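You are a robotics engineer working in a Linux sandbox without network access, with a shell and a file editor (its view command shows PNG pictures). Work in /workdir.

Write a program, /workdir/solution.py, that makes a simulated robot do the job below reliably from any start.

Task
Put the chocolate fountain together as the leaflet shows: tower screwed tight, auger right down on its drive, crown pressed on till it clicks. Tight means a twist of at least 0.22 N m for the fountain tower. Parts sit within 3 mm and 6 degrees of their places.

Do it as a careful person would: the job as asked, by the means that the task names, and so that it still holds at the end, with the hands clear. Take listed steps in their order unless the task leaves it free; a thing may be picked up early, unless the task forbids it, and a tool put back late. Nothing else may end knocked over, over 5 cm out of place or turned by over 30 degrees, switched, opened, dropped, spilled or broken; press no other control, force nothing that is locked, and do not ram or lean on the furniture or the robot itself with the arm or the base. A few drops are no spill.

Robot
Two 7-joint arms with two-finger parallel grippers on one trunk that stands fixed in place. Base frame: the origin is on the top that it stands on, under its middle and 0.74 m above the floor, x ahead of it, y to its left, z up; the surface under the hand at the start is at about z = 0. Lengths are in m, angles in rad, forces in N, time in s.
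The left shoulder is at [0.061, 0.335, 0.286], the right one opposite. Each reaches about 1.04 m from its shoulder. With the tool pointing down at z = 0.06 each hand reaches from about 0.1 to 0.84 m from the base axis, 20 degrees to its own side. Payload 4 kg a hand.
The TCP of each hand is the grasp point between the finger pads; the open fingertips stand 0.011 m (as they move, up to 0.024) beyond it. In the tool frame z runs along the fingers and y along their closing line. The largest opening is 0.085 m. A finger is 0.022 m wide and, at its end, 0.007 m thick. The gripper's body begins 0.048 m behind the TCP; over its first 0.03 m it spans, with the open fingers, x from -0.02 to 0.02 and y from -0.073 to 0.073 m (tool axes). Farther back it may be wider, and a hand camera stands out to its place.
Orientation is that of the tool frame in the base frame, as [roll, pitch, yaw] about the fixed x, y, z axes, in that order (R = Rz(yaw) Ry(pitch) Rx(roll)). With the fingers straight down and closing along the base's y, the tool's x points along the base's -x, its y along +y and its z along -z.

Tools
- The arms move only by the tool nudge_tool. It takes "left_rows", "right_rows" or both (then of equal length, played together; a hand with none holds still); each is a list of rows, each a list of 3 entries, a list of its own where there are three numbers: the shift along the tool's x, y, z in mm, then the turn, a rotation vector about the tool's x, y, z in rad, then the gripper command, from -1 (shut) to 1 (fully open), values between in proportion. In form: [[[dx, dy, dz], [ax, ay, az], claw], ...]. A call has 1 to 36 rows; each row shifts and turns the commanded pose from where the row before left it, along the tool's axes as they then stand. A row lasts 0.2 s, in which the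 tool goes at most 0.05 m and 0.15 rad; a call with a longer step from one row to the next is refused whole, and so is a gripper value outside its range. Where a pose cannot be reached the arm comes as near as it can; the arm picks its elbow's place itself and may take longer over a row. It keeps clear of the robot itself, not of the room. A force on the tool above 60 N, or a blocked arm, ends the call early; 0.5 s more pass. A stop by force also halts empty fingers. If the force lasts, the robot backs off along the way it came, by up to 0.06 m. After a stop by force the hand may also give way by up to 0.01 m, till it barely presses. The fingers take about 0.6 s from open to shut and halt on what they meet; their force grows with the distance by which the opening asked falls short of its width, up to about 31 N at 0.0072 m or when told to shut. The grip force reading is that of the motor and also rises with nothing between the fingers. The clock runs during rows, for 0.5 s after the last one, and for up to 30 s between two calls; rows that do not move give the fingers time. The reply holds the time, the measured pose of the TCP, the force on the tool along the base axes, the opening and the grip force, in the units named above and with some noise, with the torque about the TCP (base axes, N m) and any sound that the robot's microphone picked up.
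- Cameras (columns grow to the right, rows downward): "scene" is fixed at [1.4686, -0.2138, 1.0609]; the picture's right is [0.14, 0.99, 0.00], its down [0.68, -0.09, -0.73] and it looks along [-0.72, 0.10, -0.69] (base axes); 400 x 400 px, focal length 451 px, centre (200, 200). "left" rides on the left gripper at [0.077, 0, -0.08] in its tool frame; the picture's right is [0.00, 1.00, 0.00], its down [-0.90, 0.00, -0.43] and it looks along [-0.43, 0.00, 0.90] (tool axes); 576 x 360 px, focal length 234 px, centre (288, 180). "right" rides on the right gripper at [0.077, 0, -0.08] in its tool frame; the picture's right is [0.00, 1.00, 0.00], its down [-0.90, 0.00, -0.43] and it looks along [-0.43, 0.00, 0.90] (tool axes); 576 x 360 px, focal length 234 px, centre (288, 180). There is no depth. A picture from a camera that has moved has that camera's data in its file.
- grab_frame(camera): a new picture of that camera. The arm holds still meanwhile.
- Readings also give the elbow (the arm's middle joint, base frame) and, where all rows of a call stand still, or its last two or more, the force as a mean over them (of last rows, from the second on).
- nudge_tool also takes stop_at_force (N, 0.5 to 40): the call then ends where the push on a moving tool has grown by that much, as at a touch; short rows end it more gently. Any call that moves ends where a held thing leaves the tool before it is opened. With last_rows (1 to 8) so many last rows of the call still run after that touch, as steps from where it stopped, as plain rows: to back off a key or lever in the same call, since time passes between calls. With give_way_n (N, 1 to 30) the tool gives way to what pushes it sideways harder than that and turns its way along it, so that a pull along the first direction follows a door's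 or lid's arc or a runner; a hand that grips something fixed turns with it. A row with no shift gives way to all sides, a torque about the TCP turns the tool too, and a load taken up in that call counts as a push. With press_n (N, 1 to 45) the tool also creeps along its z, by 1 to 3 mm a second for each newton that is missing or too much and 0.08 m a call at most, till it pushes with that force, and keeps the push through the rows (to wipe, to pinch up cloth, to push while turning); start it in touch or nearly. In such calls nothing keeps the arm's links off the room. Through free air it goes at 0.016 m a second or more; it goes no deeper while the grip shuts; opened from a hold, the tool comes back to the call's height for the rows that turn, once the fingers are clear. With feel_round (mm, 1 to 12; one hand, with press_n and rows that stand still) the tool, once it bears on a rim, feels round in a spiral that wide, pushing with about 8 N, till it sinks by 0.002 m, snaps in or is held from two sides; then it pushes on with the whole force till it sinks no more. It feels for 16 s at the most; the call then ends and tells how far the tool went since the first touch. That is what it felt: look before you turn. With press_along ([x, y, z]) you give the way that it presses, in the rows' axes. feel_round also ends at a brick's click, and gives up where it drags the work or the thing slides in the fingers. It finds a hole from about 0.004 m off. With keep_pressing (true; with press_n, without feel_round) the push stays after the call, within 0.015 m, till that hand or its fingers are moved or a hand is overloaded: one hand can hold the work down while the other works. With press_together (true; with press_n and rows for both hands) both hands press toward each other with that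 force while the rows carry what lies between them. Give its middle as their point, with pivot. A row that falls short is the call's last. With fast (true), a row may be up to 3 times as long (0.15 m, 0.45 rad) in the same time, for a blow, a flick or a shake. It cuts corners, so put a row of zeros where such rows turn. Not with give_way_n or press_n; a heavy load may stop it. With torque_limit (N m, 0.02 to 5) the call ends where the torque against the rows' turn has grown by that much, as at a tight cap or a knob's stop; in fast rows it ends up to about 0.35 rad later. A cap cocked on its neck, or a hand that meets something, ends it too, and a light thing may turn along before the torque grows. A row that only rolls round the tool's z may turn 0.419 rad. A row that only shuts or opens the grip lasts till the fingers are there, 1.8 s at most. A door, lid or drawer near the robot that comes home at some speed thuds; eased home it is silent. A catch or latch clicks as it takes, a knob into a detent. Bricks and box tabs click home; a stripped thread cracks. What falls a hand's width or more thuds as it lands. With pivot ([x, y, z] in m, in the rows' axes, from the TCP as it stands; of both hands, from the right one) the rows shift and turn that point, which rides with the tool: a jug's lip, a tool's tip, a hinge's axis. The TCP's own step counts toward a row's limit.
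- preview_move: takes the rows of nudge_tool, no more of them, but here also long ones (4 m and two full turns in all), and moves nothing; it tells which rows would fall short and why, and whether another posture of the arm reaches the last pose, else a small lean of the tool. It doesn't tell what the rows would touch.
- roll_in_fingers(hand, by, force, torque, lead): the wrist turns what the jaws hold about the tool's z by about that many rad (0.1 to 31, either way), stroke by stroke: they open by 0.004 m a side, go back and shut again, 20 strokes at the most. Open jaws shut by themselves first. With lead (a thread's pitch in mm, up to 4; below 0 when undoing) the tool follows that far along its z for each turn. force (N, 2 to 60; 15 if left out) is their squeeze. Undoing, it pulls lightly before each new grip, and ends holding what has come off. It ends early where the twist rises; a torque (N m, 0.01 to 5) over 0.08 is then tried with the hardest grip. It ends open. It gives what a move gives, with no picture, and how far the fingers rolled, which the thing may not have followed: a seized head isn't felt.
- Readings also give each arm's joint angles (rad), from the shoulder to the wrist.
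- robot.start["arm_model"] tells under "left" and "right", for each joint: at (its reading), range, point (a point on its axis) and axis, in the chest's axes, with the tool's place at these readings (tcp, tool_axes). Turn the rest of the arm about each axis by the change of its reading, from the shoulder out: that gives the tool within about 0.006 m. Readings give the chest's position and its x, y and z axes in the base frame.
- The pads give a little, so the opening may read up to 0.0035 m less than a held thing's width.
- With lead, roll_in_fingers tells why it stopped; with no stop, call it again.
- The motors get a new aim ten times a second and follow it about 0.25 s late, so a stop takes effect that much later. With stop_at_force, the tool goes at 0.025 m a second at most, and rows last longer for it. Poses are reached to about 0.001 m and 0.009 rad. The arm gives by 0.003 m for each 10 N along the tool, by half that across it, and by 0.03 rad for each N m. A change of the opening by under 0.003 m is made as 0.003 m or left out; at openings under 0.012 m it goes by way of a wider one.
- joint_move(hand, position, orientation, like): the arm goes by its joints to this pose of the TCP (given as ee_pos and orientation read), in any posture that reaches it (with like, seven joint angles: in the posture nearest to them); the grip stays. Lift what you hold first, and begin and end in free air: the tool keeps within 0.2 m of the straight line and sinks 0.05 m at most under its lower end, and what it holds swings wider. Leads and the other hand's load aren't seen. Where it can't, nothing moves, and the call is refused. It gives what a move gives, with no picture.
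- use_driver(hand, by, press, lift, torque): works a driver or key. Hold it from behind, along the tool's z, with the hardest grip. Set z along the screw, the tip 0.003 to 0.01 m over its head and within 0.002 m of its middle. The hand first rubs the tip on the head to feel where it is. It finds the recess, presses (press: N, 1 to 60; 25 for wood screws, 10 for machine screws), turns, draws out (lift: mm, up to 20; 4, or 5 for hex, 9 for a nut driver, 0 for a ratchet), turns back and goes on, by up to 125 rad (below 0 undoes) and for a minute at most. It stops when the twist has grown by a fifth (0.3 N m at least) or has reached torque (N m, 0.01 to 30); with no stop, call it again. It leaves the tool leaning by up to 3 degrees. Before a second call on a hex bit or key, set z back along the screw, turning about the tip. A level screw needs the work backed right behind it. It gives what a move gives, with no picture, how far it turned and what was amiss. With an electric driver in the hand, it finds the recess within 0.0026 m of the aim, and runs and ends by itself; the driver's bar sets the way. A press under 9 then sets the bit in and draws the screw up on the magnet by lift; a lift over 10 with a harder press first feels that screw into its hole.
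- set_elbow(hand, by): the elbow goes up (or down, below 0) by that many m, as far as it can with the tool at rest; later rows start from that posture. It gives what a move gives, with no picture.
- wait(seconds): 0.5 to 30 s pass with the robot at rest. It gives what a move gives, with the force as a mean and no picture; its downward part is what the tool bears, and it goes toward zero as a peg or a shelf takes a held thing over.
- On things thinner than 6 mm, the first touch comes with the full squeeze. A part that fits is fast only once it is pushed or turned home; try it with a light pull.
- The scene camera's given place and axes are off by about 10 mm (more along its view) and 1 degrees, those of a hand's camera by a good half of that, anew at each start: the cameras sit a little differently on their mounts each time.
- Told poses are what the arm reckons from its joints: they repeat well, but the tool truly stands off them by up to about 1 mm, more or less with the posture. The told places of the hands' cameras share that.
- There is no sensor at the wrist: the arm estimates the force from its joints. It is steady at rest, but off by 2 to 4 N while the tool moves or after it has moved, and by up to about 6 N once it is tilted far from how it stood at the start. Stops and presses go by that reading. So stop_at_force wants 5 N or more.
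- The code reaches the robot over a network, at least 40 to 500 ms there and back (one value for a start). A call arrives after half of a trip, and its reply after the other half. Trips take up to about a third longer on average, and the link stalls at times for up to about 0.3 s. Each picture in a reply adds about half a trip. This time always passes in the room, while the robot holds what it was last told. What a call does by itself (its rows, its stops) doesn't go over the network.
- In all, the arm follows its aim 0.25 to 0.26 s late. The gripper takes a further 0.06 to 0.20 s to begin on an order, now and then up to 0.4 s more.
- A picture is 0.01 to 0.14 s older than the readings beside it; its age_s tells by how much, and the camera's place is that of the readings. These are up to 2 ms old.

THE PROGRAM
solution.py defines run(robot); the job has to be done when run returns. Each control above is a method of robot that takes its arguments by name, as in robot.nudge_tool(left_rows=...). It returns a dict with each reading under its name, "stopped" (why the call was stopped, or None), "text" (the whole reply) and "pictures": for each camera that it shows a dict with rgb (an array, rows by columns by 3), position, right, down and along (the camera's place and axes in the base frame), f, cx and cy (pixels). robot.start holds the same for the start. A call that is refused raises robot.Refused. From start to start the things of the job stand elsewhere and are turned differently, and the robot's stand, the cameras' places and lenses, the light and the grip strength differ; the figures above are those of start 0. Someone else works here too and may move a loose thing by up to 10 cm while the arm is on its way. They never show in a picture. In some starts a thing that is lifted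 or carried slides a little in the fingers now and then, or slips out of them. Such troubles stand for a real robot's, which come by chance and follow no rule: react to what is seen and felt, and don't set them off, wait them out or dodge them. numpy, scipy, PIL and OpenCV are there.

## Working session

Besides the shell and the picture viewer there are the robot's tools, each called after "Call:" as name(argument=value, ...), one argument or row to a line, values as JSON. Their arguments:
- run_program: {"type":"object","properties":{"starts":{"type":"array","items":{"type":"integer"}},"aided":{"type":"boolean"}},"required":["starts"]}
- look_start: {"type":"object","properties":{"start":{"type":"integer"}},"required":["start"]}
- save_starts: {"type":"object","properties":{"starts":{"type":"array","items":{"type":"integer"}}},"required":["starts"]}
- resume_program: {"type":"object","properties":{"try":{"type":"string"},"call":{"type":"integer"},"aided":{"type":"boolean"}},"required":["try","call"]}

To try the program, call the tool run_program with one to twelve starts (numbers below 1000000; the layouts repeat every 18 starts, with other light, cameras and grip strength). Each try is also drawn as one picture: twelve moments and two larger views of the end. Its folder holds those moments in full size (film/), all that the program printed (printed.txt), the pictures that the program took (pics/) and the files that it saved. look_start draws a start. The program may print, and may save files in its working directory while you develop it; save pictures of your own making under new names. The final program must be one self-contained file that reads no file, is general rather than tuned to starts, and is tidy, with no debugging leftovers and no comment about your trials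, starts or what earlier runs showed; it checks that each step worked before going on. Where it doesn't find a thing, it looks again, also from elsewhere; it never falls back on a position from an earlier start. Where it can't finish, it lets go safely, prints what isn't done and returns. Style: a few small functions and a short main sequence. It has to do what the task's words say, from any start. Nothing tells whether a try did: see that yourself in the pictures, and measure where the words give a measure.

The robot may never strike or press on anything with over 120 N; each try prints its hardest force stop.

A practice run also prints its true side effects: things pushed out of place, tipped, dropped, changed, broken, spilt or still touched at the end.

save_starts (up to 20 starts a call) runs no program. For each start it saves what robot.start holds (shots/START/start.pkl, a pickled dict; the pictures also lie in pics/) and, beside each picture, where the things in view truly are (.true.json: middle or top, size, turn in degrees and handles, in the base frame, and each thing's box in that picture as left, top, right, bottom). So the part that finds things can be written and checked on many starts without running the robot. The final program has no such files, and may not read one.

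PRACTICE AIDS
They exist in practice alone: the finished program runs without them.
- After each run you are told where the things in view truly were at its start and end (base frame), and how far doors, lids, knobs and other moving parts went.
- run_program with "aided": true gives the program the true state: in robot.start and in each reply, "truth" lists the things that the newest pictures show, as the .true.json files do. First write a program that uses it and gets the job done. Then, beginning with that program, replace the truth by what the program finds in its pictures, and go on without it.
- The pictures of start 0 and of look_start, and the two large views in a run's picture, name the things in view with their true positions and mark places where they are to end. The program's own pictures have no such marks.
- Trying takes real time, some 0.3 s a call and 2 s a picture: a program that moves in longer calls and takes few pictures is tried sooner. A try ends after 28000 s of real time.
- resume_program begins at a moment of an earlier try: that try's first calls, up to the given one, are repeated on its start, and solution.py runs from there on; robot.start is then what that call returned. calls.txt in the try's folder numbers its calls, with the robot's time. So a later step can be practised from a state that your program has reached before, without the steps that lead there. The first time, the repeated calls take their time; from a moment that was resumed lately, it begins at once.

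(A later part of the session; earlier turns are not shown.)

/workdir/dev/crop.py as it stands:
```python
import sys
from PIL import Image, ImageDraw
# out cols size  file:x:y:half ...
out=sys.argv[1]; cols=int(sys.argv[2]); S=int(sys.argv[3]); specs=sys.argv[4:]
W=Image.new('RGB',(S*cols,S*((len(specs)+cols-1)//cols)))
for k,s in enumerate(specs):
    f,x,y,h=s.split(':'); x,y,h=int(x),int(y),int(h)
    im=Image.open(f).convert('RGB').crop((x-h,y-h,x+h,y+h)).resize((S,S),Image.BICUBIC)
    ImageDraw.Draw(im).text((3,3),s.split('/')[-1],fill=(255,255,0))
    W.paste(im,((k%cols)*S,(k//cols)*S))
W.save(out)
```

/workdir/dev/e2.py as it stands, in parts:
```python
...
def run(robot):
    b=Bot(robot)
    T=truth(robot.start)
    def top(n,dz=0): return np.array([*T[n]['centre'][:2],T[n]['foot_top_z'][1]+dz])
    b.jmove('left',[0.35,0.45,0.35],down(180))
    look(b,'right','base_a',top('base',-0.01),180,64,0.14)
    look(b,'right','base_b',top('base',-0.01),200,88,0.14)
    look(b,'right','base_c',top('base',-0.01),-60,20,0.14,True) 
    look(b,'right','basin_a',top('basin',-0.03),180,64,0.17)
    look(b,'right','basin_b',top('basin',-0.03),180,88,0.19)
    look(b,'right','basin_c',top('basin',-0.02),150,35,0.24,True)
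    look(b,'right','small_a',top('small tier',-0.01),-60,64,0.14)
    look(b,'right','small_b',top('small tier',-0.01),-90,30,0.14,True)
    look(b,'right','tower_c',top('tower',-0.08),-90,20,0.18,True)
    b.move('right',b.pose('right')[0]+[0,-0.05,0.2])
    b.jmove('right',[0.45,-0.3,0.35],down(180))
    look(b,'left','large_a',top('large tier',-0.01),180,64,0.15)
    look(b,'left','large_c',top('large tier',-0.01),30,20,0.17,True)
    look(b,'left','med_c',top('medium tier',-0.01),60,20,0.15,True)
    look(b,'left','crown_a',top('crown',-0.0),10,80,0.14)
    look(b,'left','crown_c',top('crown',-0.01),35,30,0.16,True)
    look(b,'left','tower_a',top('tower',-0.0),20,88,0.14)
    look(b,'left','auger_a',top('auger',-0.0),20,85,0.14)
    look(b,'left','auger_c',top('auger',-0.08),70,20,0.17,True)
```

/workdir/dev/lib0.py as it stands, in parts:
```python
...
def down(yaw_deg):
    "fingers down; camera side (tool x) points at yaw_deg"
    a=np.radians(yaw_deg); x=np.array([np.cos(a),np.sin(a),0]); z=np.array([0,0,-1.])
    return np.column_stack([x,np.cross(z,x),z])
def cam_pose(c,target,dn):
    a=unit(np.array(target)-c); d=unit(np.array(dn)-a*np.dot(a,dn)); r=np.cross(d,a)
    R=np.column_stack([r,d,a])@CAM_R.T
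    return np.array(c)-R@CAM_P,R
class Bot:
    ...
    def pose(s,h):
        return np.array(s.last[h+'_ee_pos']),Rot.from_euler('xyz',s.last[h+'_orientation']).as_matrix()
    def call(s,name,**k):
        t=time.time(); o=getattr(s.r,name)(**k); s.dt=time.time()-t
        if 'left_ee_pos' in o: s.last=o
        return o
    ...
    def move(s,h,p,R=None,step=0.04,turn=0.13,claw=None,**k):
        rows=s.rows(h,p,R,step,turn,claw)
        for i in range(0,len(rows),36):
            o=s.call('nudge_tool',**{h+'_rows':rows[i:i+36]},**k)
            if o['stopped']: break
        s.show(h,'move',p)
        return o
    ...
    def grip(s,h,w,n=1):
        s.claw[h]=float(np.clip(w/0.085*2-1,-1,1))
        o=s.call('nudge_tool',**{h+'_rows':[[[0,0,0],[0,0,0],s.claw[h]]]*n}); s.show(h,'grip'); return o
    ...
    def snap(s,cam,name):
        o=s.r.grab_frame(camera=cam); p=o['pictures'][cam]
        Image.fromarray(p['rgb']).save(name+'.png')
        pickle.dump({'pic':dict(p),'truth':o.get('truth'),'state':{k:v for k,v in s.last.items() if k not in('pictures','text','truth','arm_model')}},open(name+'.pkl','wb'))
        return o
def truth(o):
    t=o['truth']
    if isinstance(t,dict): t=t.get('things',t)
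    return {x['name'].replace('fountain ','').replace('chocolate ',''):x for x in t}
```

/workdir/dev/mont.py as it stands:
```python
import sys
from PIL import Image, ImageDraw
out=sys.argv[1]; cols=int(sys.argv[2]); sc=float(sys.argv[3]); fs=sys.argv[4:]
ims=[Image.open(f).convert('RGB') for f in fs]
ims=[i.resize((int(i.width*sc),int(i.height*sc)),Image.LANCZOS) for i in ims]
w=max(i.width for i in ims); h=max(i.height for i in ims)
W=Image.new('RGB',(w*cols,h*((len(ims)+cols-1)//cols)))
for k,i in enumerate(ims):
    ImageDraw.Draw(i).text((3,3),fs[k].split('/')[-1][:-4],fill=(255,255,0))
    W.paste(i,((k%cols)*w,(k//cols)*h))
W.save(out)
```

View /workdir/v/a.png

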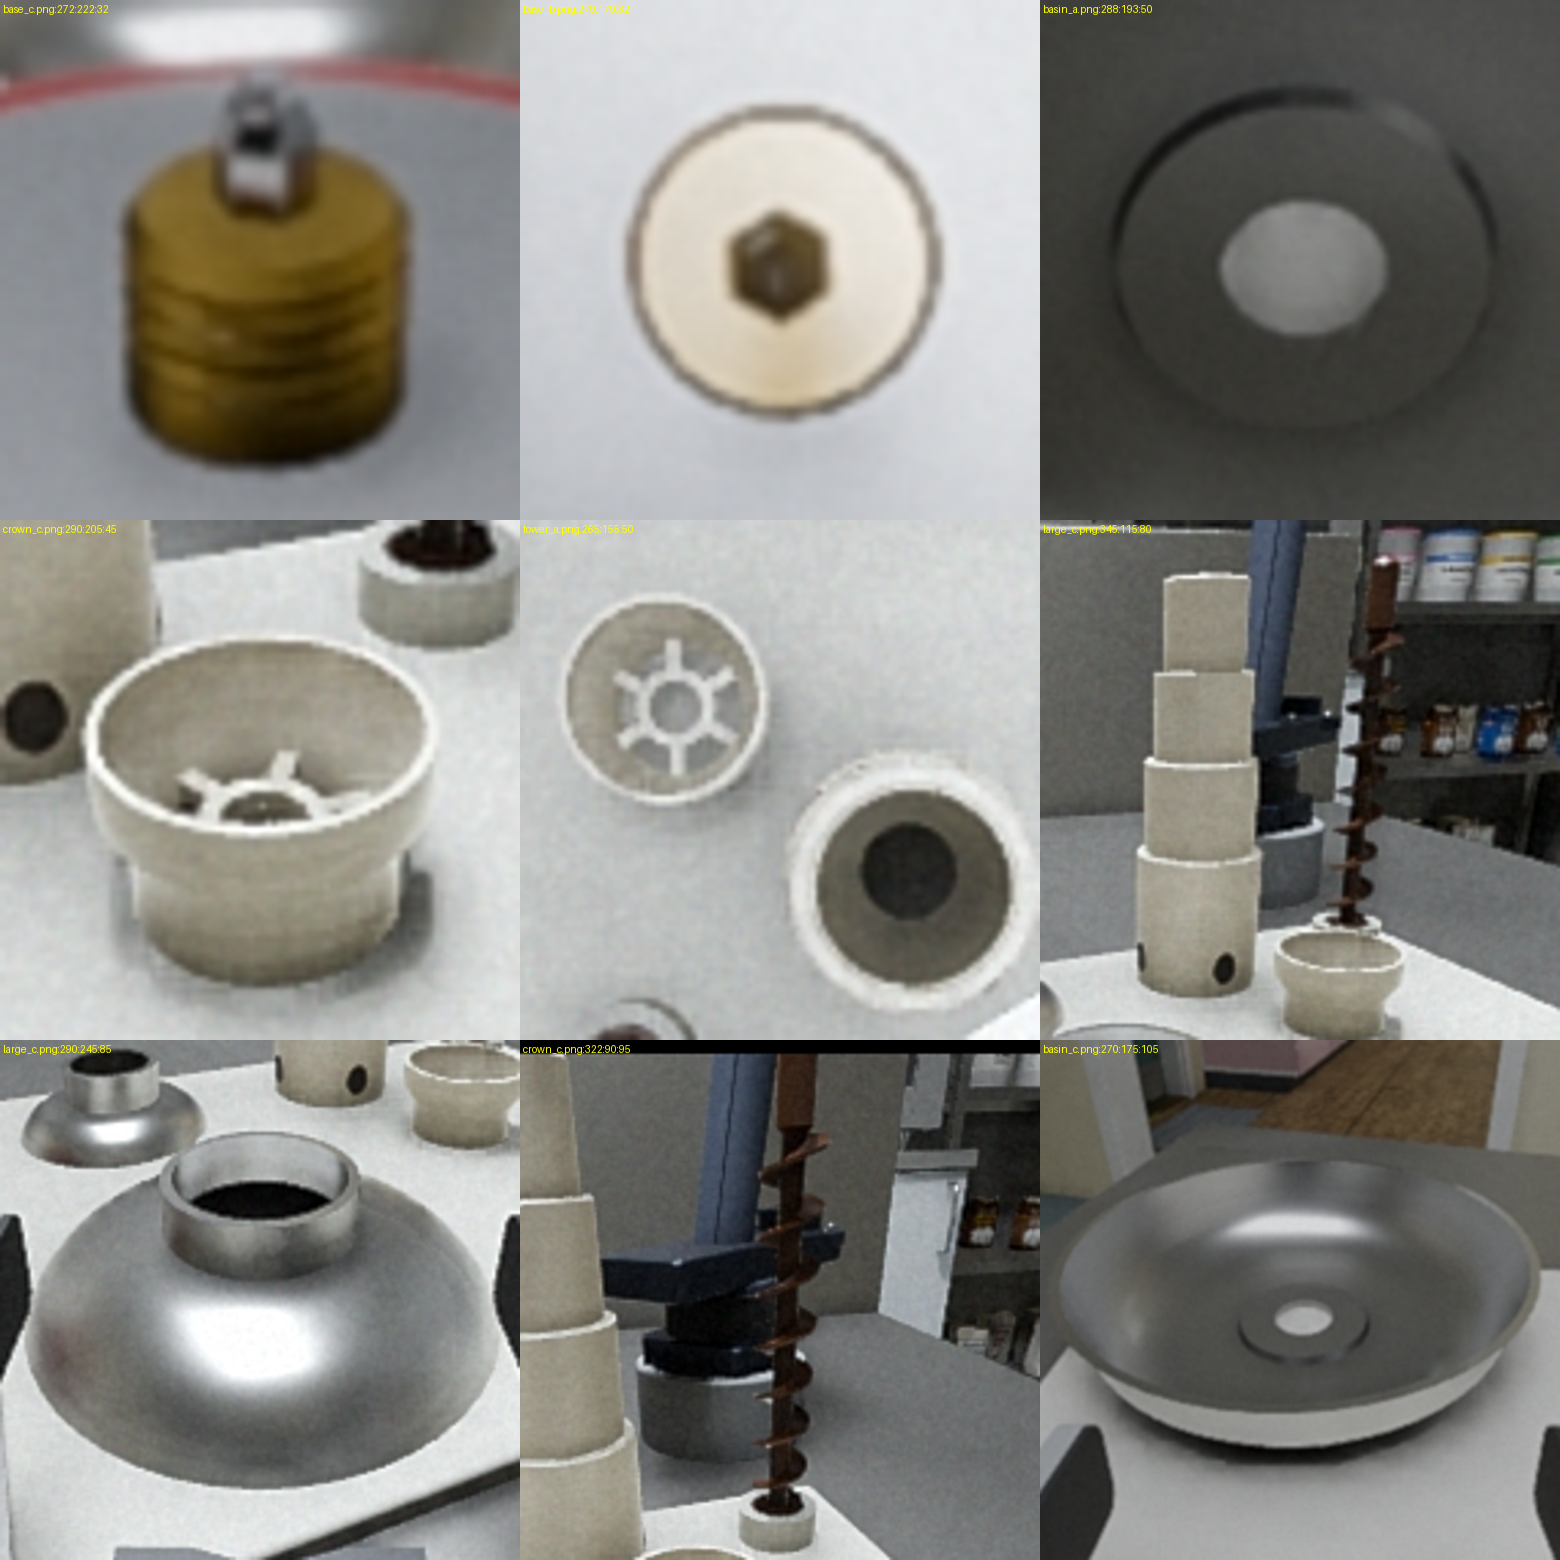

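```bash
cd /workdir; cat > dev/vis0.py <<'EOF'
import numpy as np, cv2, pickle
from scipy.spatial.transform import Rotation as Rot
from scipy.optimize import least_squares
def unit(v): v=np.asarray(v,float); return v/np.linalg.norm(v,axis=-1,keepdims=True)
def frame(axis):
    z=unit(axis); x=unit(np.cross([0.3,1,0.2],z)) 
    return np.column_stack([x,np.cross(z,x),z])
def edges(outline,rings,eye,step=3.0):
    "outline closed (r,z) mm; eye in mm in the part's frame. returns pts,tangents (mm), ids"
    o=np.asarray(outline,float); a,b=o,np.roll(o,-1,0); d=b-a
    rho,az=np.hypot(eye[0],eye[1]),np.arctan2(eye[1],eye[0])
    P=[];T=[];I=[]
    for k in rings:
        r,z=o[k]; n=max(12,int(2*np.pi*r/step)); ph=np.arange(n)*2*np.pi/n
        P.append(np.c_[r*np.cos(ph),r*np.sin(ph),np.full(n,z)]); T.append(np.c_[-np.sin(ph),np.cos(ph),0*ph]); I.append(np.c_[np.full(n,k),0*ph,ph])
    for k in range(len(o)):
        L=np.hypot(*d[k])
        if L<1e-6 or abs(d[k,1])<0.2 or max(a[k,0],b[k,0])<0.1: continue
        dr,dz=d[k]/L; n=max(1,int(L/step)); s=(np.arange(n)+.5)/n; r,z=(a[k]+s[:,None]*d[k]).T
        c=(dz*r-dr*(z-eye[2]))/(dz*rho+1e-9)
        ok=np.abs(c)<1
        for sg in (1,-1):
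            ph=az+sg*np.arccos(c[ok])
            P.append(np.c_[r[ok]*np.cos(ph),r[ok]*np.sin(ph),z[ok]]); T.append(np.c_[dr*np.cos(ph),dr*np.sin(ph),dz+0*ph]); I.append(np.c_[np.full(ok.sum(),k),s[ok],ph])
    P,T,I=np.vstack(P),np.vstack(T),np.vstack(I)
    v=unit(eye-P); Q=P+v*1.5
    dz=np.where(np.abs(d[:,1])<1e-3,1e-2,d[:,1]); k=d[:,0]/dz
    r0=a[:,0]+k*(Q[:,2:]-a[:,1]); r1=k*v[:,2:]
    A=(v[:,:2]**2).sum(1)[:,None]-r1**2; B=(Q[:,:2]*v[:,:2]).sum(1)[:,None]-r0*r1; C=(Q[:,:2]**2).sum(1)[:,None]-r0**2
    disc=B*B-A*C; hid=np.zeros(len(P),bool)
    for sg in (1,-1):
        t=(-B+sg*np.sqrt(np.abs(disc)))/(A+1e-12); s=(Q[:,2:]+t*v[:,2:]-a[:,1])/dz
        hid|=((disc>1e-6*B*B*0+np.abs(A)*0.3*0)&(t>0)&(s>0)&(s<1)&(np.sqrt(np.abs(disc))/np.abs(A+1e-12)>np.where(np.abs(d[:,1])<0.2,0,0.8))).any(1)
    return P[~hid],T[~hid],I[~hid]
class View:
    def __init__(s,pic):
        s.rgb=pic['rgb']; s.p0=np.array(pic['position']); s.R0=Rot.from_matrix(np.column_stack([pic['right'],pic['down'],pic['along']])).as_matrix()
        s.f=pic['f']; s.c=np.array([pic['cx'],pic['cy']])-0.5
        lab=cv2.cvtColor(s.rgb.astype(np.float32)/255,cv2.COLOR_RGB2Lab)
        lab=cv2.GaussianBlur(lab,(0,0),0.7)
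        s.gx=cv2.Scharr(lab,cv2.CV_32F,1,0,scale=1/32); s.gy=cv2.Scharr(lab,cv2.CV_32F,0,1,scale=1/32)
        s.mount(np.zeros(6))
    def mount(s,m,df=0):
        s.p=s.p0+s.R0@m[:3]; s.R=s.R0@Rot.from_rotvec(m[3:6]).as_matrix(); s.ff=s.f+df
    def proj(s,P):
        q=(P-s.p)@s.R; return q[...,:2]/q[...,2:]*s.ff+s.c
    def search(s,uv,n,reach):
        o=np.arange(-reach,reach+.01,.5); xy=(uv[:,None]+o[:,None]*n[:,None]).astype(np.float32)
        gx=cv2.remap(s.gx,xy,None,cv2.INTER_CUBIC); gy=cv2.remap(s.gy,xy,None,cv2.INTER_CUBIC)
        gn=np.linalg.norm(gx*n[:,None,:1]+gy*n[:,None,1:],axis=2); gt=np.linalg.norm(gy*n[:,None,:1]-gx*n[:,None,1:],axis=2)
        l,m,r=gn[:,:-2],gn[:,1:-1],gn[:,2:]
        w=(m>=l)*(m>r)*m**2/(m**2+6*gt[:,1:-1]**2+2.0**2)
        k=np.argmax(w*np.exp(-(o[1:-1]/reach)**2),1); i=np.arange(len(uv))
        off=o[1:-1][k]+0.25*(l-r)[i,k]/np.minimum((l-2*m+r)[i,k],-1e-6)
        return np.clip(off,-reach,reach),w[i,k]
EOF
cat > dev/dims.py <<'EOF'
import sys; sys.path.insert(0,'dev')
from vis0 import *
D=dict(b_r0=75,b_r1=66,b_z1=68,b_r2=64,b_z2=72,b_rp=57,b_rb=12,b_zb=90,
 s_R=91.5,s_Ri=89,s_H=41,s_rw=28,s_zw=4,s_rh=13,s_r1=80,s_z1=16,s_r2=55,
 t_r1=26,t_z1=52,t_r2=22.5,t_z2=88,t_r3=19,t_z3=122,t_r4=16,t_ri=12.5,
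 c_R=23,c_Ri=21.5,c_r=18.5,c_z=14,c_z2=24,c_ro=7.5,c_ri=5.5,c_zh=16,
 L_R=62,L_ro=26,L_ri=23,L_z=25,M_R=49,M_ro=22.5,M_ri=19.5,M_z=21,S_R=37.5,S_ro=19.5,S_ri=16.5,S_z=17,a_r=5,a_z=145)
def shapes(d):
    globals().update(d)
    def tier(R,ro,ri,z,H):
        return [(R,0),(R-(R-ro)*.2,z*.45),(R-(R-ro)*.55,z*.8),(ro,z),(ro,H),(ri,H),(ri,z-1),(R-3,0)],[0,3,4,5,6]
    return {'base':([(0,0),(b_r0,0),(b_r1,b_z1),(b_r2,b_z2),(b_rp,b_z2),(b_rb,b_z2),(b_rb,b_zb),(0,b_zb)],[1,3,4,5,6]),
     'basin':([(s_rh,0),(s_r2,0),(s_r1,s_z1),(s_R,s_H),(s_Ri,s_H),(s_r1-2,s_z1+1),(s_r2,2),(s_rw,2),(s_rw,s_zw),(s_rh,s_zw)],[3,4,8,9,0]),
     'tower':([(t_ri,0),(t_r1,0),(t_r1,t_z1),(t_r2,t_z1),(t_r2,t_z2),(t_r3,t_z2),(t_r3,t_z3),(t_r4,t_z3),(t_r4,160),(t_ri,160)],[1,2,3,4,5,6,7,8,9]),
     'crown':([(c_r-2,0),(c_r,0),(c_r,c_z),(c_R,c_z2),(c_R,30),(c_Ri,30),(c_Ri,c_z2),(c_r-2,c_z)],[1,4,5]),
     'large tier':tier(L_R,L_ro,L_ri,L_z,37),'medium tier':tier(M_R,M_ro,M_ri,M_z,33),'small tier':tier(S_R,S_ro,S_ri,S_z,29),
     'auger':([(0,a_z),(a_r,a_z),(a_r,170),(0,170)],[2])}
run=sys.argv[1]; import glob
V={}
for f in sorted(glob.glob(run+'/*.pkl')):
    o=pickle.load(open(f,'rb')); n=f.split('/')[-1][:-4]; V[n]=View(o['pic'])
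    st=o['state']; V[n].hand=int(np.linalg.norm(V[n].p0-st['left_ee_pos'])<np.linalg.norm(V[n].p0-st['right_ee_pos']))
    V[n].T={t['name'].replace('fountain ','').replace('chocolate ',''):t for t in o['truth']}
names=list(shapes(D)); T={}
for v in V.values(): T.update(v.T)
X0=np.array([[*T[n]['centre'][:2]] for n in names]); Z={n:T[n]['foot_top_z'][0] for n in names}
keys=list(D); d0=np.array([D[k] for k in keys],float)
x=np.zeros(14+X0.size+len(keys)); sig=np.r_[[.005]*3,[.01]*3,[.005]*3,[.01]*3,.01,.01,[.0006]*X0.size,[3.]*len(keys)]
if len(sys.argv)>2: sig[12:14]=3
def unpack(x):
    for v in V.values(): v.mount(x[6*v.hand:6*v.hand+6],x[12+v.hand])
    X=X0+x[14:14+X0.size].reshape(-1,2)
    return {n:np.r_[X[i],Z[n]] for i,n in enumerate(names)},shapes(dict(zip(keys,d0+x[14+X0.size:])))
def pts(sh,I):
    o=np.array(sh[0],float); k=I[:,0].astype(int); rz=o[k]+I[:,1:2]*(np.roll(o,-1,0)-o)[k]
    return np.c_[rz[:,0]*np.cos(I[:,2]),rz[:,0]*np.sin(I[:,2]),rz[:,1]]/1000
for it,reach in enumerate([14,10,8,6,5,4,4,3,3,2,2,2,2]):
    pos,S=unpack(x); C=[]
    for vn,v in V.items():
        for n in names:
            if n=='basin' and (n not in v.T or np.abs(np.array(v.T[n]['centre'])-T[n]['centre']).max()>0.002): continue
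            if ((pos[n]-v.p)@v.R)[2]<0.05 or np.linalg.norm(pos[n]-v.p)>0.42: continue
            P,Tn,I=edges(*S[n],(v.p-pos[n])*1000); P=P/1000+pos[n]
            uv=v.proj(P); t=unit(v.proj(P+Tn*1e-4)-uv); nn=np.c_[-t[:,1],t[:,0]]
            ok=(uv[:,0]>4)&(uv[:,0]<572)&(uv[:,1]>4)&(uv[:,1]<350)&~((uv[:,1]>205)&(np.abs(uv[:,0]-288)>75))&(((P-v.p)@v.R)[:,2]>0.03)
            if ok.sum()<5: continue
            off,w=v.search(uv[ok],nn[ok],reach)
            C.append((v,n,I[ok],uv[ok]+off[:,None]*nn[ok],nn[ok],w))
    def res(y):
        pos,S=unpack(y*sig)
        return np.concatenate([w*((v.proj(pts(S[n],I)+pos[n])-q)*nn).sum(1)*0.5 for v,n,I,q,nn,w in C]+[y*(np.where(np.arange(len(y))>=14+X0.size,30 if it<2 else 1,1))])
    r=least_squares(res,x/sig,loss='soft_l1',f_scale=reach/12,max_nfev=8); x=r.x*sig
print(np.round(x[:12]*1000,1),x[12:14]); print(np.round(x[14:14+X0.size]*1000,1))
print({k:round(float(a),1) for k,a in zip(keys,d0+x[14+X0.size:])})
pos,S=unpack(x)
for vn,v in V.items():
    im=cv2.resize(v.rgb,None,fx=3,fy=3,interpolation=cv2.INTER_CUBIC)
    for vv,n,I,q,nn,w in C:
        if vv is v:
            for u in v.proj(pts(S[n],I)+pos[n]): cv2.circle(im,tuple(np.round(u*3+1).astype(int)),1,(0,255,0),-1)
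    cv2.imwrite('v/o_%s.png'%vn,im[...,::-1])
EOF
time python3 dev/dims.py runs/003_start3; python3 dev/crop.py v/a.png 3 620 v/o_base_a.png:840:440:330 v/o_base_c.png:820:780:330 v/o_basin_a.png:870:560:480 v/o_basin_c.png:810:530:320 v/o_large_c.png:950:520:420 v/o_crown_c.png:720:380:380 v/o_small_a.png:700:650:400 v/o_tower_a.png:800:350:400 v/o_med_c.png:700:520:450
```

```text
[  4.6  -1.    0.7 -11.   -1.4   0.9  -1.9   1.2 -17.2 -11.4   0.6  -5.1] [1.65578085e-04 3.08277212e-05]
[ 0.2  0.6  2.5  0.1  1.   0.1  1.   0.6  1.1 -0.   1.2  1.8  0.9 -0.3
 -0.5 -0.6]
{'b_r0': 76.4, 'b_r1': 66.0, 'b_z1': 68.5, 'b_r2': 64.7, 'b_z2': 72.1, 'b_rp': 58.2, 'b_rb': 11.7, 'b_zb': 88.2, 's_R': 94.2, 's_Ri': 94.2, 's_H': 38.7, 's_rw': 28.6, 's_zw': -0.1, 's_rh': 12.6, 's_r1': 76.6, 's_z1': 16.6, 's_r2': 55.0, 't_r1': 26.3, 't_z1': 58.0, 't_r2': 22.9, 't_z2': 95.6, 't_r3': 19.6, 't_z3': 126.6, 't_r4': 15.9, 't_ri': 12.2, 'c_R': 22.0, 'c_Ri': 21.9, 'c_r': 19.1, 'c_z': 11.8, 'c_z2': 21.8, 'c_ro': 7.5, 'c_ri': 5.5, 'c_zh': 16.0, 'L_R': 64.7, 'L_ro': 26.5, 'L_ri': 23.4, 'L_z': 22.4, 'M_R': 50.0, 'M_ro': 21.9, 'M_ri': 21.8, 'M_z': 26.9, 'S_R': 39.0, 'S_ro': 19.4, 'S_ri': 16.4, 'S_z': 14.5, 'a_r': 4.7, 'a_z': 145.0}
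real	0m29.245s
user	0m40.887s
sys	0m0.432s
```

View /workdir/v/a.png

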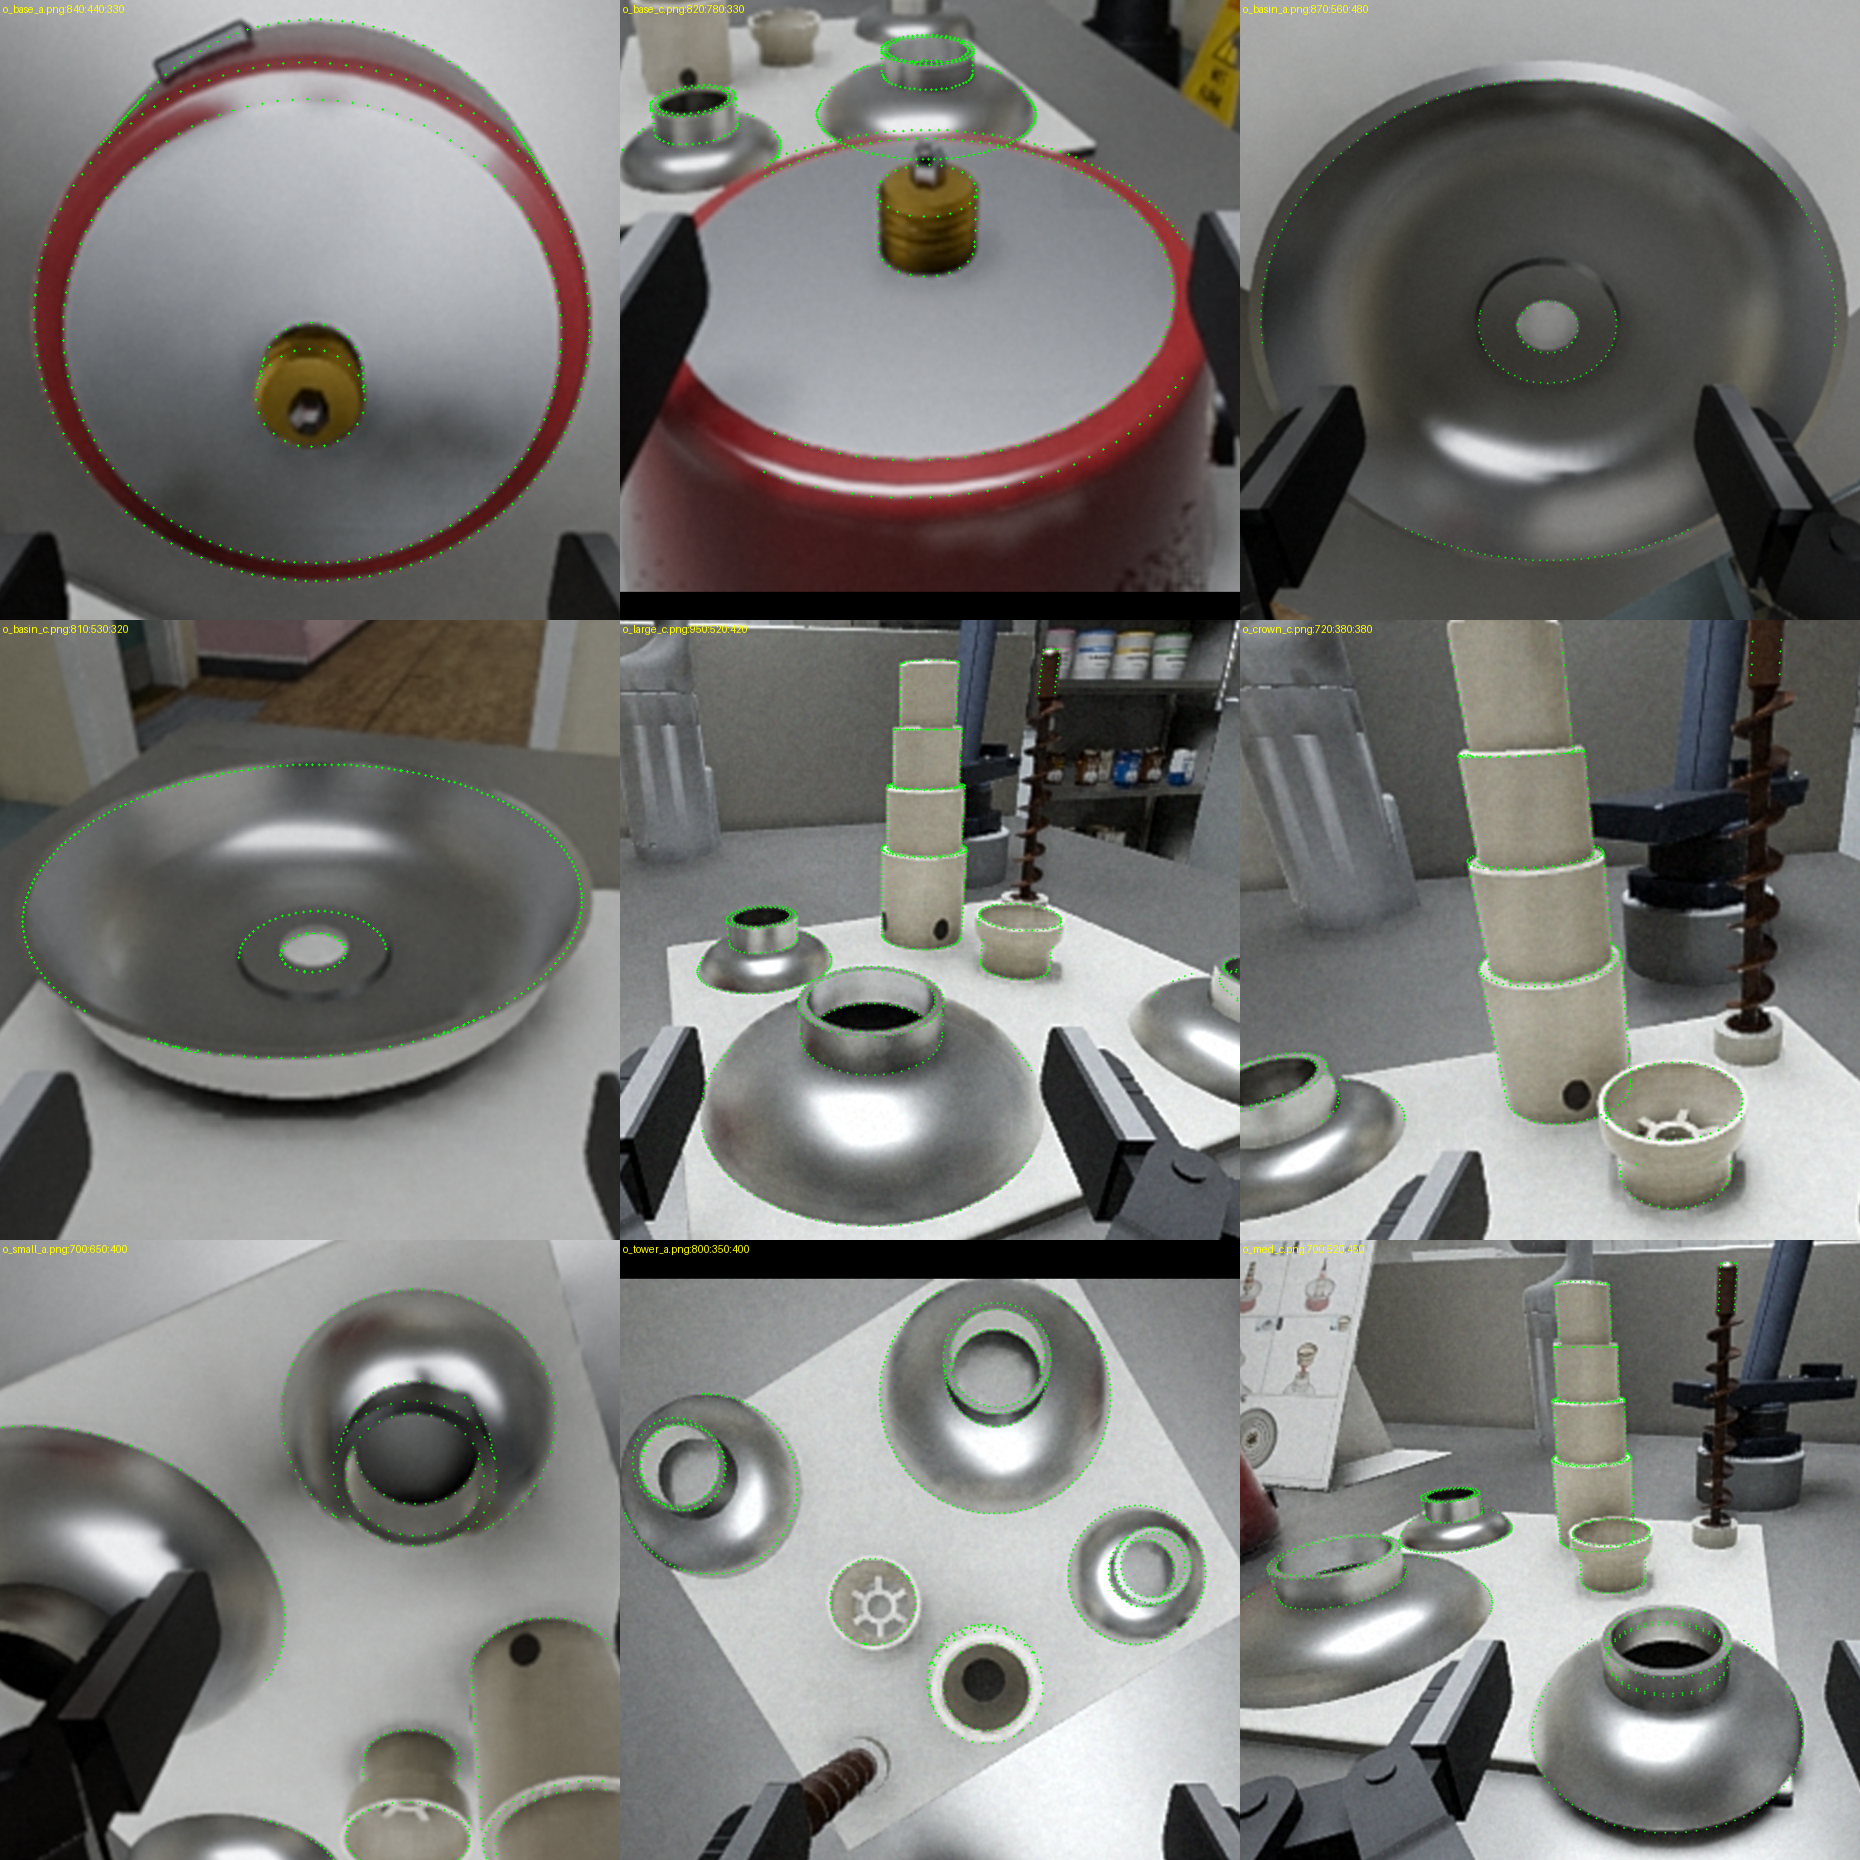

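```bash
cd /workdir
cat >> dev/lib0.py <<'EOF'
def tool(psi,theta=0,roll=0):
    "camera azimuth psi, tool z tilted by theta toward psi; roll about tool x"
    return down(psi)@Rot.from_rotvec([0,np.radians(theta),0]).as_matrix()@Rot.from_rotvec([np.radians(roll),0,0]).as_matrix()
def hor(a): a=np.radians(a); return np.array([np.cos(a),np.sin(a),0])
UP=np.array([0,0,1.])
def tip(w): return 0.011+np.sqrt(0.0571**2-(w/2-0.0047)**2)-0.043
def see(b,*names):
    o=b.r.grab_frame(camera='scene'); T=truth(o)
    for n in names:
        if n in T: print('   TRUE',n,T[n]['centre'],'yaw',T[n]['yaw'],'tilt',T[n]['tilt'],T[n]['foot_top_z'])
        else: print('   TRUE',n,'not seen')
    return T
def extra(o):
    L=[l for l in o['text'].split('\n') if not l.startswith(('left_','right_','chest','clock','right joints','left joints'))]
    if L: print('   TEXT',' | '.join(L)[:600])
def observe(b,t,az,el,dist):
    d=hor(az)*np.cos(np.radians(el))+UP*np.sin(np.radians(el))
    return cam_pose(np.array(t)+d*dist,t,-UP)
EOF
cat > dev/e3.py <<'EOF'
def run(robot):
    b=Bot(robot); h='right'
    T=truth(robot.start)
    B=np.array([*T['base']['centre'][:2],0.072]); c=np.array([*T['basin']['centre'][:2],0.008])
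    b.move('left',[0.5,0.3,0.35])
    al=18; beta=135
    R=tool(beta-90,0,0); R=tool(beta-90,0,al)
    if R[:,2]@hor(beta)>0: R=tool(beta-90,0,-al)
    g=c+hor(beta)*0.0925+UP*0.041-R[:,2]*0.004
    b.move(h,[0.5,-0.2,0.3],down(110)); b.move(h,g-R[:,2]*0.12,R,claw=-0.1); b.move(h,g-R[:,2]*0.12,R)
    b.snap(h,'basin_pre')
    b.move(h,g-R[:,2]*0.04,R)
    b.snap(h,'basin_pre2')
    extra(b.move(h,g,R,stop_at_force=8))
    extra(b.grip(h,0)); see(b,'basin')
    b.snap(h,'basin_grip')
    off=g-c
    b.move(h,g+UP*0.14,R); see(b,'basin'); b.snap(h,'basin_up')
    b.move(h,B+off+UP*0.08,R); see(b,'basin'); b.snap(h,'basin_over')
    p,Rl=observe(b,B+UP*0.07,70,5,0.24)
    b.move('left',p+UP*0.1,down(-110)); b.move('left',p,Rl); b.snap('left','side1')
    b.move(h,B+off+UP*0.035,R); b.snap(h,'basin_over2'); b.snap('left','side2')
EOF
cat dev/lib0.py dev/e3.py > solution.py
```

```text
(no output)
```

Call:
run_program(
  starts=[3],
  aided=true,
)

```text
start 3: the program ran to its end; ended at 32 s after 23 calls; force stops 0; side effects: cf basin is still touched; picture: runs/004_start3/film.png
truly, at the start (base frame, m): chocolate fountain base middle [0.455, -0.093, 0.051], turned 112.0 degrees; fountain basin middle [0.702, -0.314, 0.029], turned -32.0 degrees; fountain auger middle [0.109, 0.097, 0.093], turned 142.0 degrees; large fountain tier middle [0.329, 0.097, 0.027], turned 142.0 degrees; medium fountain tier middle [0.227, 0.23, 0.025], turned 124.0 degrees; small fountain tier middle [0.264, -0.013, 0.023], turned 142.0 degrees; fountain tower middle [0.178, 0.048, 0.088], turned 142.0 degrees; fountain crown middle [0.196, 0.115, 0.023], turned 142.0 degrees; fountain leaflet middle [0.434, -0.435, 0.133], turned 135.0 degrees; basin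 board middle [0.656, -0.294, 0.004], turned 145.0 degrees; fountain parts board middle [0.244, 0.098, 0.011], turned 142.0 degrees
truly, at the end (base frame, m): chocolate fountain base middle [0.455, -0.093, 0.051], turned 112.0 degrees; fountain basin middle [0.453, -0.091, 0.129], turned -32.0 degrees; fountain auger middle [0.109, 0.097, 0.093], turned 142.0 degrees; large fountain tier middle [0.329, 0.097, 0.027], turned 142.0 degrees; medium fountain tier middle [0.227, 0.23, 0.025], turned 124.0 degrees; small fountain tier middle [0.264, -0.013, 0.023], turned 142.0 degrees; fountain tower middle [0.178, 0.048, 0.088], turned 142.0 degrees; fountain crown middle [0.196, 0.115, 0.023], turned 142.0 degrees; fountain parts board middle [0.244, 0.098, 0.011], turned 142.0 degrees; basin board middle [0.656, -0.294, 0.004], turned 145.0 degrees; fountain leaflet middle [0.434, -0.435, 0.133], turned 135.0 degrees
move l t=1.1 (1.4s) p=[500.0, 300.5, 351.0] err=[0.0, 0.5, 1.0] F=[0.8, 0.6, 1.0] T=[-0.23, 0.14, 0.12] op=0.0853 ff=0.0  
move r t=3.9 (3.2s) p=[499.8, -200.0, 299.3] err=[-0.2, 0.0, -0.7] F=[0.1, -0.9, -0.8] T=[0.21, 0.07, 0.1] op=0.0853 ff=0.1  
move r t=6.7 (3.2s) p=[610.4, -221.8, 167.3] err=[0.9, -0.3, 0.4] F=[-1.2, -1.6, -0.6] T=[0.44, -0.17, 0.26] op=0.0389 ff=0.1  
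move r t=7.7 (2.4s) p=[609.1, -221.1, 167.8] err=[-0.4, 0.4, 0.9] F=[-0.2, -0.6, -0.2] T=[0.34, -0.05, 0.15] op=0.0389 ff=0.0  
move r t=9.8 (2.0s) p=[627.1, -239.7, 90.2] err=[0.1, -0.7, -0.6] F=[-1.0, -0.9, 1.4] T=[0.32, -0.13, 0.17] op=0.0389 ff=0.0  
move r t=12.7 (2.7s) p=[635.7, -247.5, 53.0] err=[-0.0, 0.2, 0.2] F=[-1.0, -2.1, 0.8] T=[0.35, -0.18, 0.29] op=0.0389 ff=0.0  
grip r t=14.1 (2.7s) p=[635.8, -247.6, 53.0] F=[-0.6, -3.4, 1.3] T=[0.38, -0.23, 0.33] op=0.0029 ff=34.7  
   TRUE basin [0.7, -0.312, 0.03] yaw -32.0 tilt 1 [0.007, 0.053]
move r t=17.1 (4.8s) p=[635.0, -247.4, 192.4] err=[-0.7, 0.3, -0.4] F=[-0.3, -0.8, -2.5] T=[0.4, 0.08, 0.2] op=0.0029 ff=34.2  
   TRUE basin [0.7, -0.311, 0.169] yaw -32.0 tilt 1 [0.146, 0.191]
move r t=21.4 (6.0s) p=[387.9, -28.0, 194.1] err=[-0.8, -1.3, -2.7] F=[-2.1, -1.4, -3.4] T=[0.45, -0.13, 0.17] op=0.0029 ff=34.7  
   TRUE basin [0.453, -0.092, 0.171] yaw -32.0 tilt 1 [0.148, 0.194]
move l t=25.4 (5.5s) p=[504.4, 38.6, 220.9] err=[2.5, 2.7, 2.2] F=[1.9, 9.1, 5.4] T=[-0.92, 0.32, -0.48] op=0.0853 ff=0.3  
move l t=29.2 (6.5s) p=[500.0, 33.6, 117.4] err=[-1.9, -2.3, -1.3] F=[0.7, 0.8, 0.4] T=[-0.16, 0.12, 0.18] op=0.0853 ff=0.1  
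move r t=31.1 (2.9s) p=[388.6, -26.4, 151.7] err=[-0.1, 0.3, -0.1] F=[-1.0, -1.4, -3.9] T=[0.37, 0.0, 0.25] op=0.0029 ff=34.5
```

```bash
cd /workdir/runs/004_start3; python3 ../../dev/mont.py ../../v/a.png 3 1.1 basin_pre.png basin_pre2.png basin_grip.png basin_over.png basin_over2.png side1.png side2.png film/11*.png
```

```text
(no output)
```

View /workdir/v/a.png

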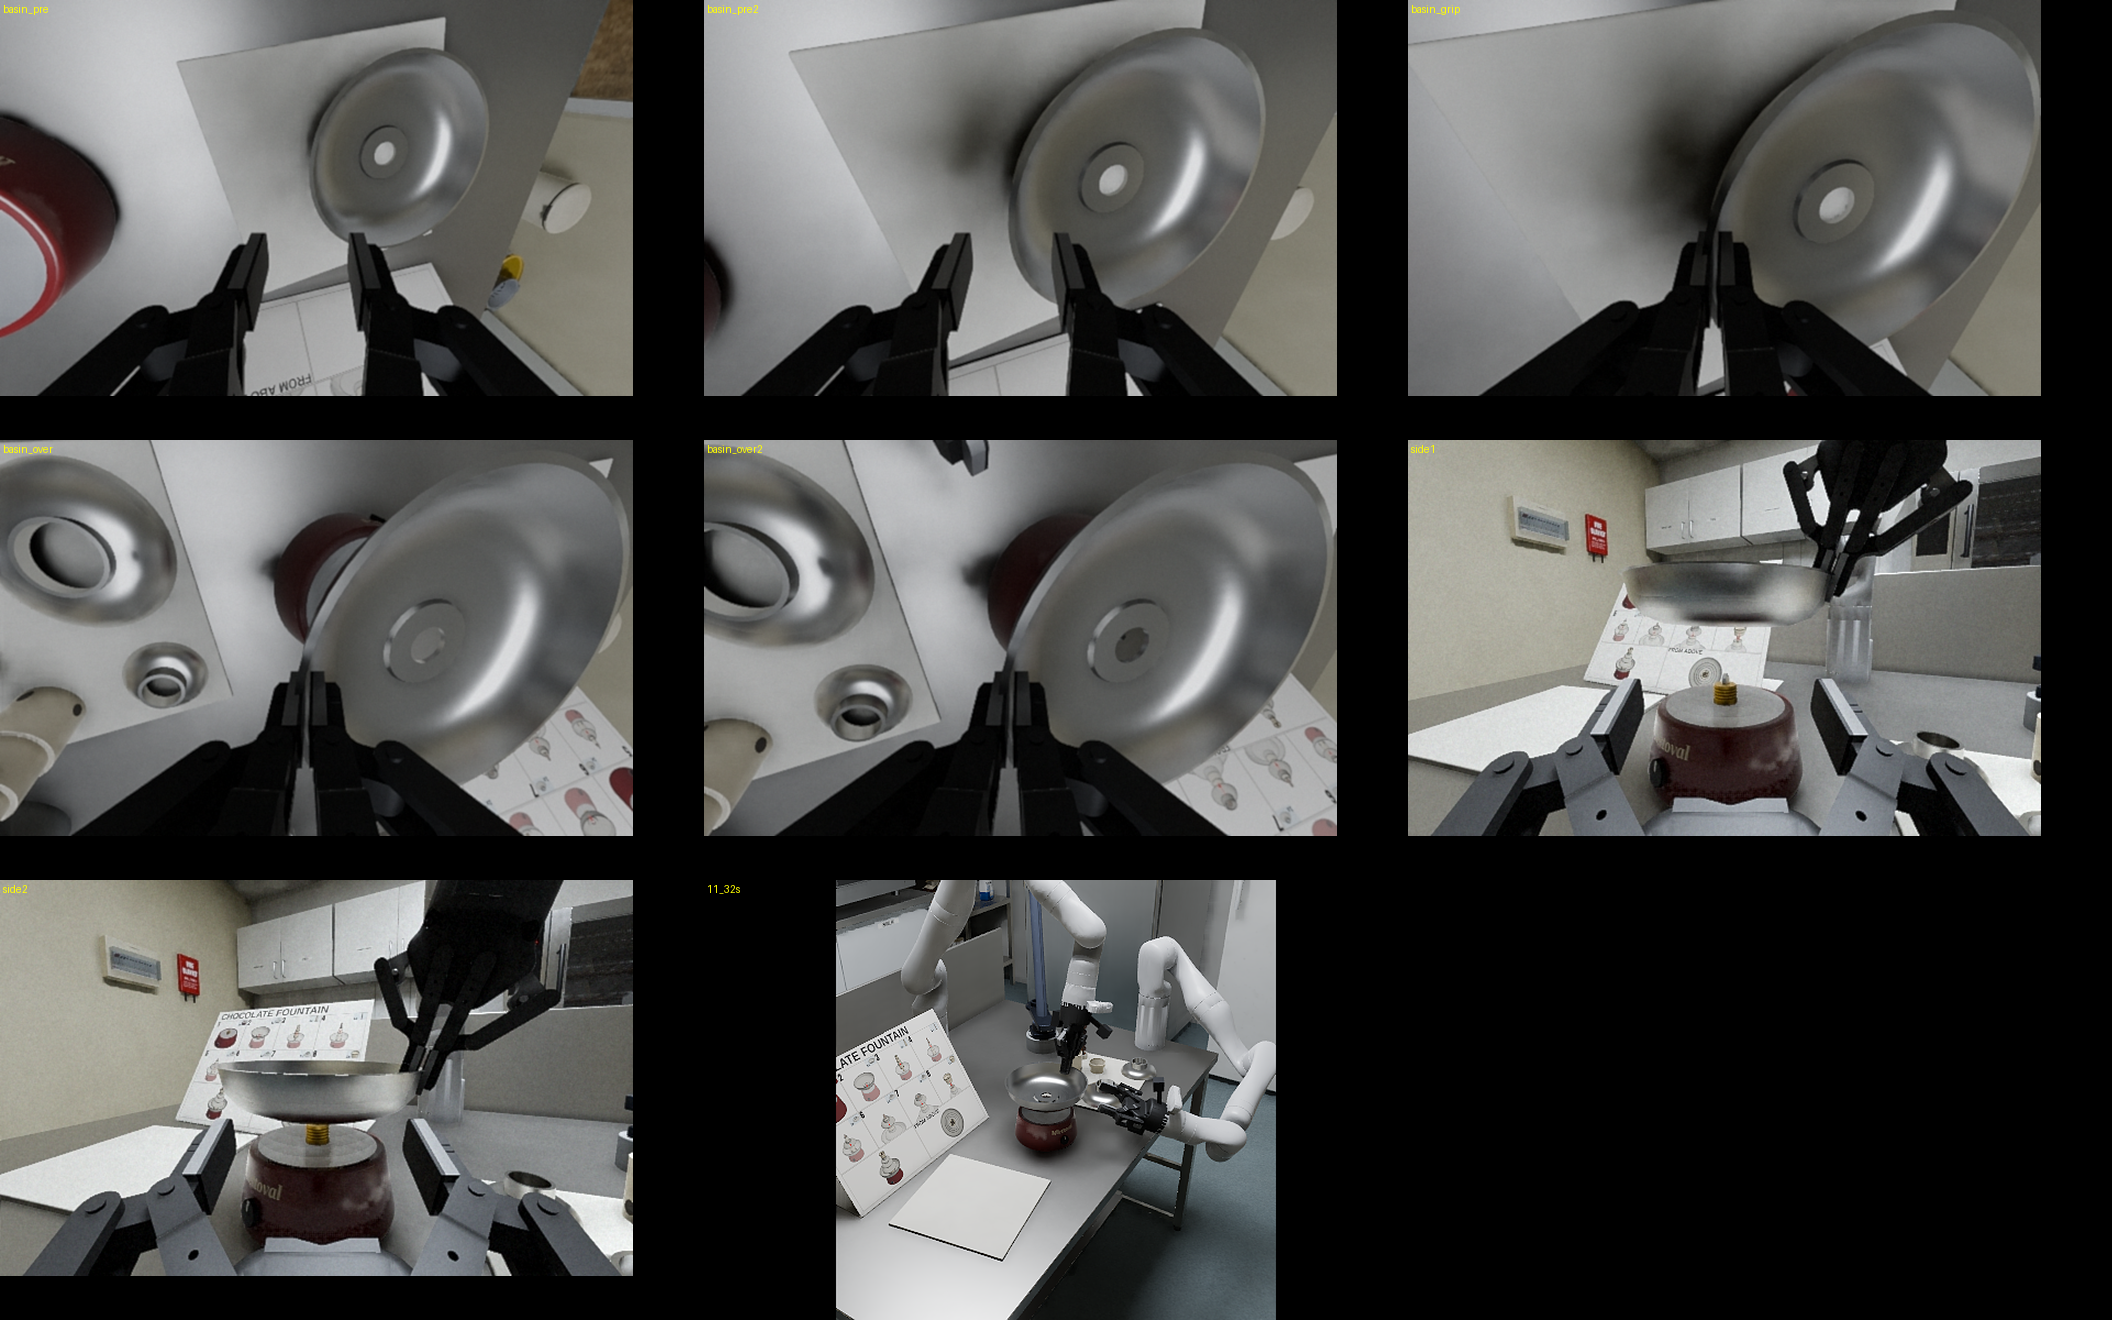

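```bash
cd /workdir; cat > dev/e4.py <<'EOF'
def run(robot):
    b=Bot(robot); h='right'
    T=see(b,'basin','base')
    B=np.array([*T['base']['centre'][:2],0.072]); c=np.array(T['basin']['centre'])
    p,R=b.pose(h); p=p+np.r_[B[:2]-c[:2],0]
    b.move(h,p-UP*0.01,R)
    extra(b.move(h,p-UP*0.045,R,step=0.003,stop_at_force=8)); see(b,'basin','base'); b.snap('left','side3'); b.snap(h,'basin_down')
    b.grip(h,0.035); see(b,'basin')
    b.move(h,b.pose(h)[0]-R[:,2]*0.1+UP*0.05)
    b.snap(h,'basin_after')
    t=np.array([*T['tower']['centre'][:2],0.168]); R=tool(60)
    b.move(h,t+UP*0.12,R,claw=0.6); b.move(h,t+UP*0.05,R); b.snap(h,'tower_pre')
    b.move(h,t-UP*0.008,R,stop_at_force=8); extra(b.grip(h,0)); b.snap(h,'tower_grip'); see(b,'tower')
    b.move(h,t+UP*0.14,R); 
    R=tool(110)
    b.move(h,B+UP*(0.152+0.09),R); b.snap(h,'tower_over'); T=see(b,'tower')
    p=b.pose(h)[0]+np.r_[B[:2]-T['tower']['centre'][:2],0]
    p[2]=B[2]+0.152+0.035
    b.move(h,p,R); b.snap(h,'tower_over2'); see(b,'tower')
    extra(b.move(h,p-UP*0.04,R,step=0.003,stop_at_force=8)); see(b,'tower','base','basin'); b.snap('left','side4'); b.snap(h,'tower_down')
    print(b.last['text'])
EOF
cat dev/lib0.py dev/e4.py > solution.py
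```

```text
(no output)
```

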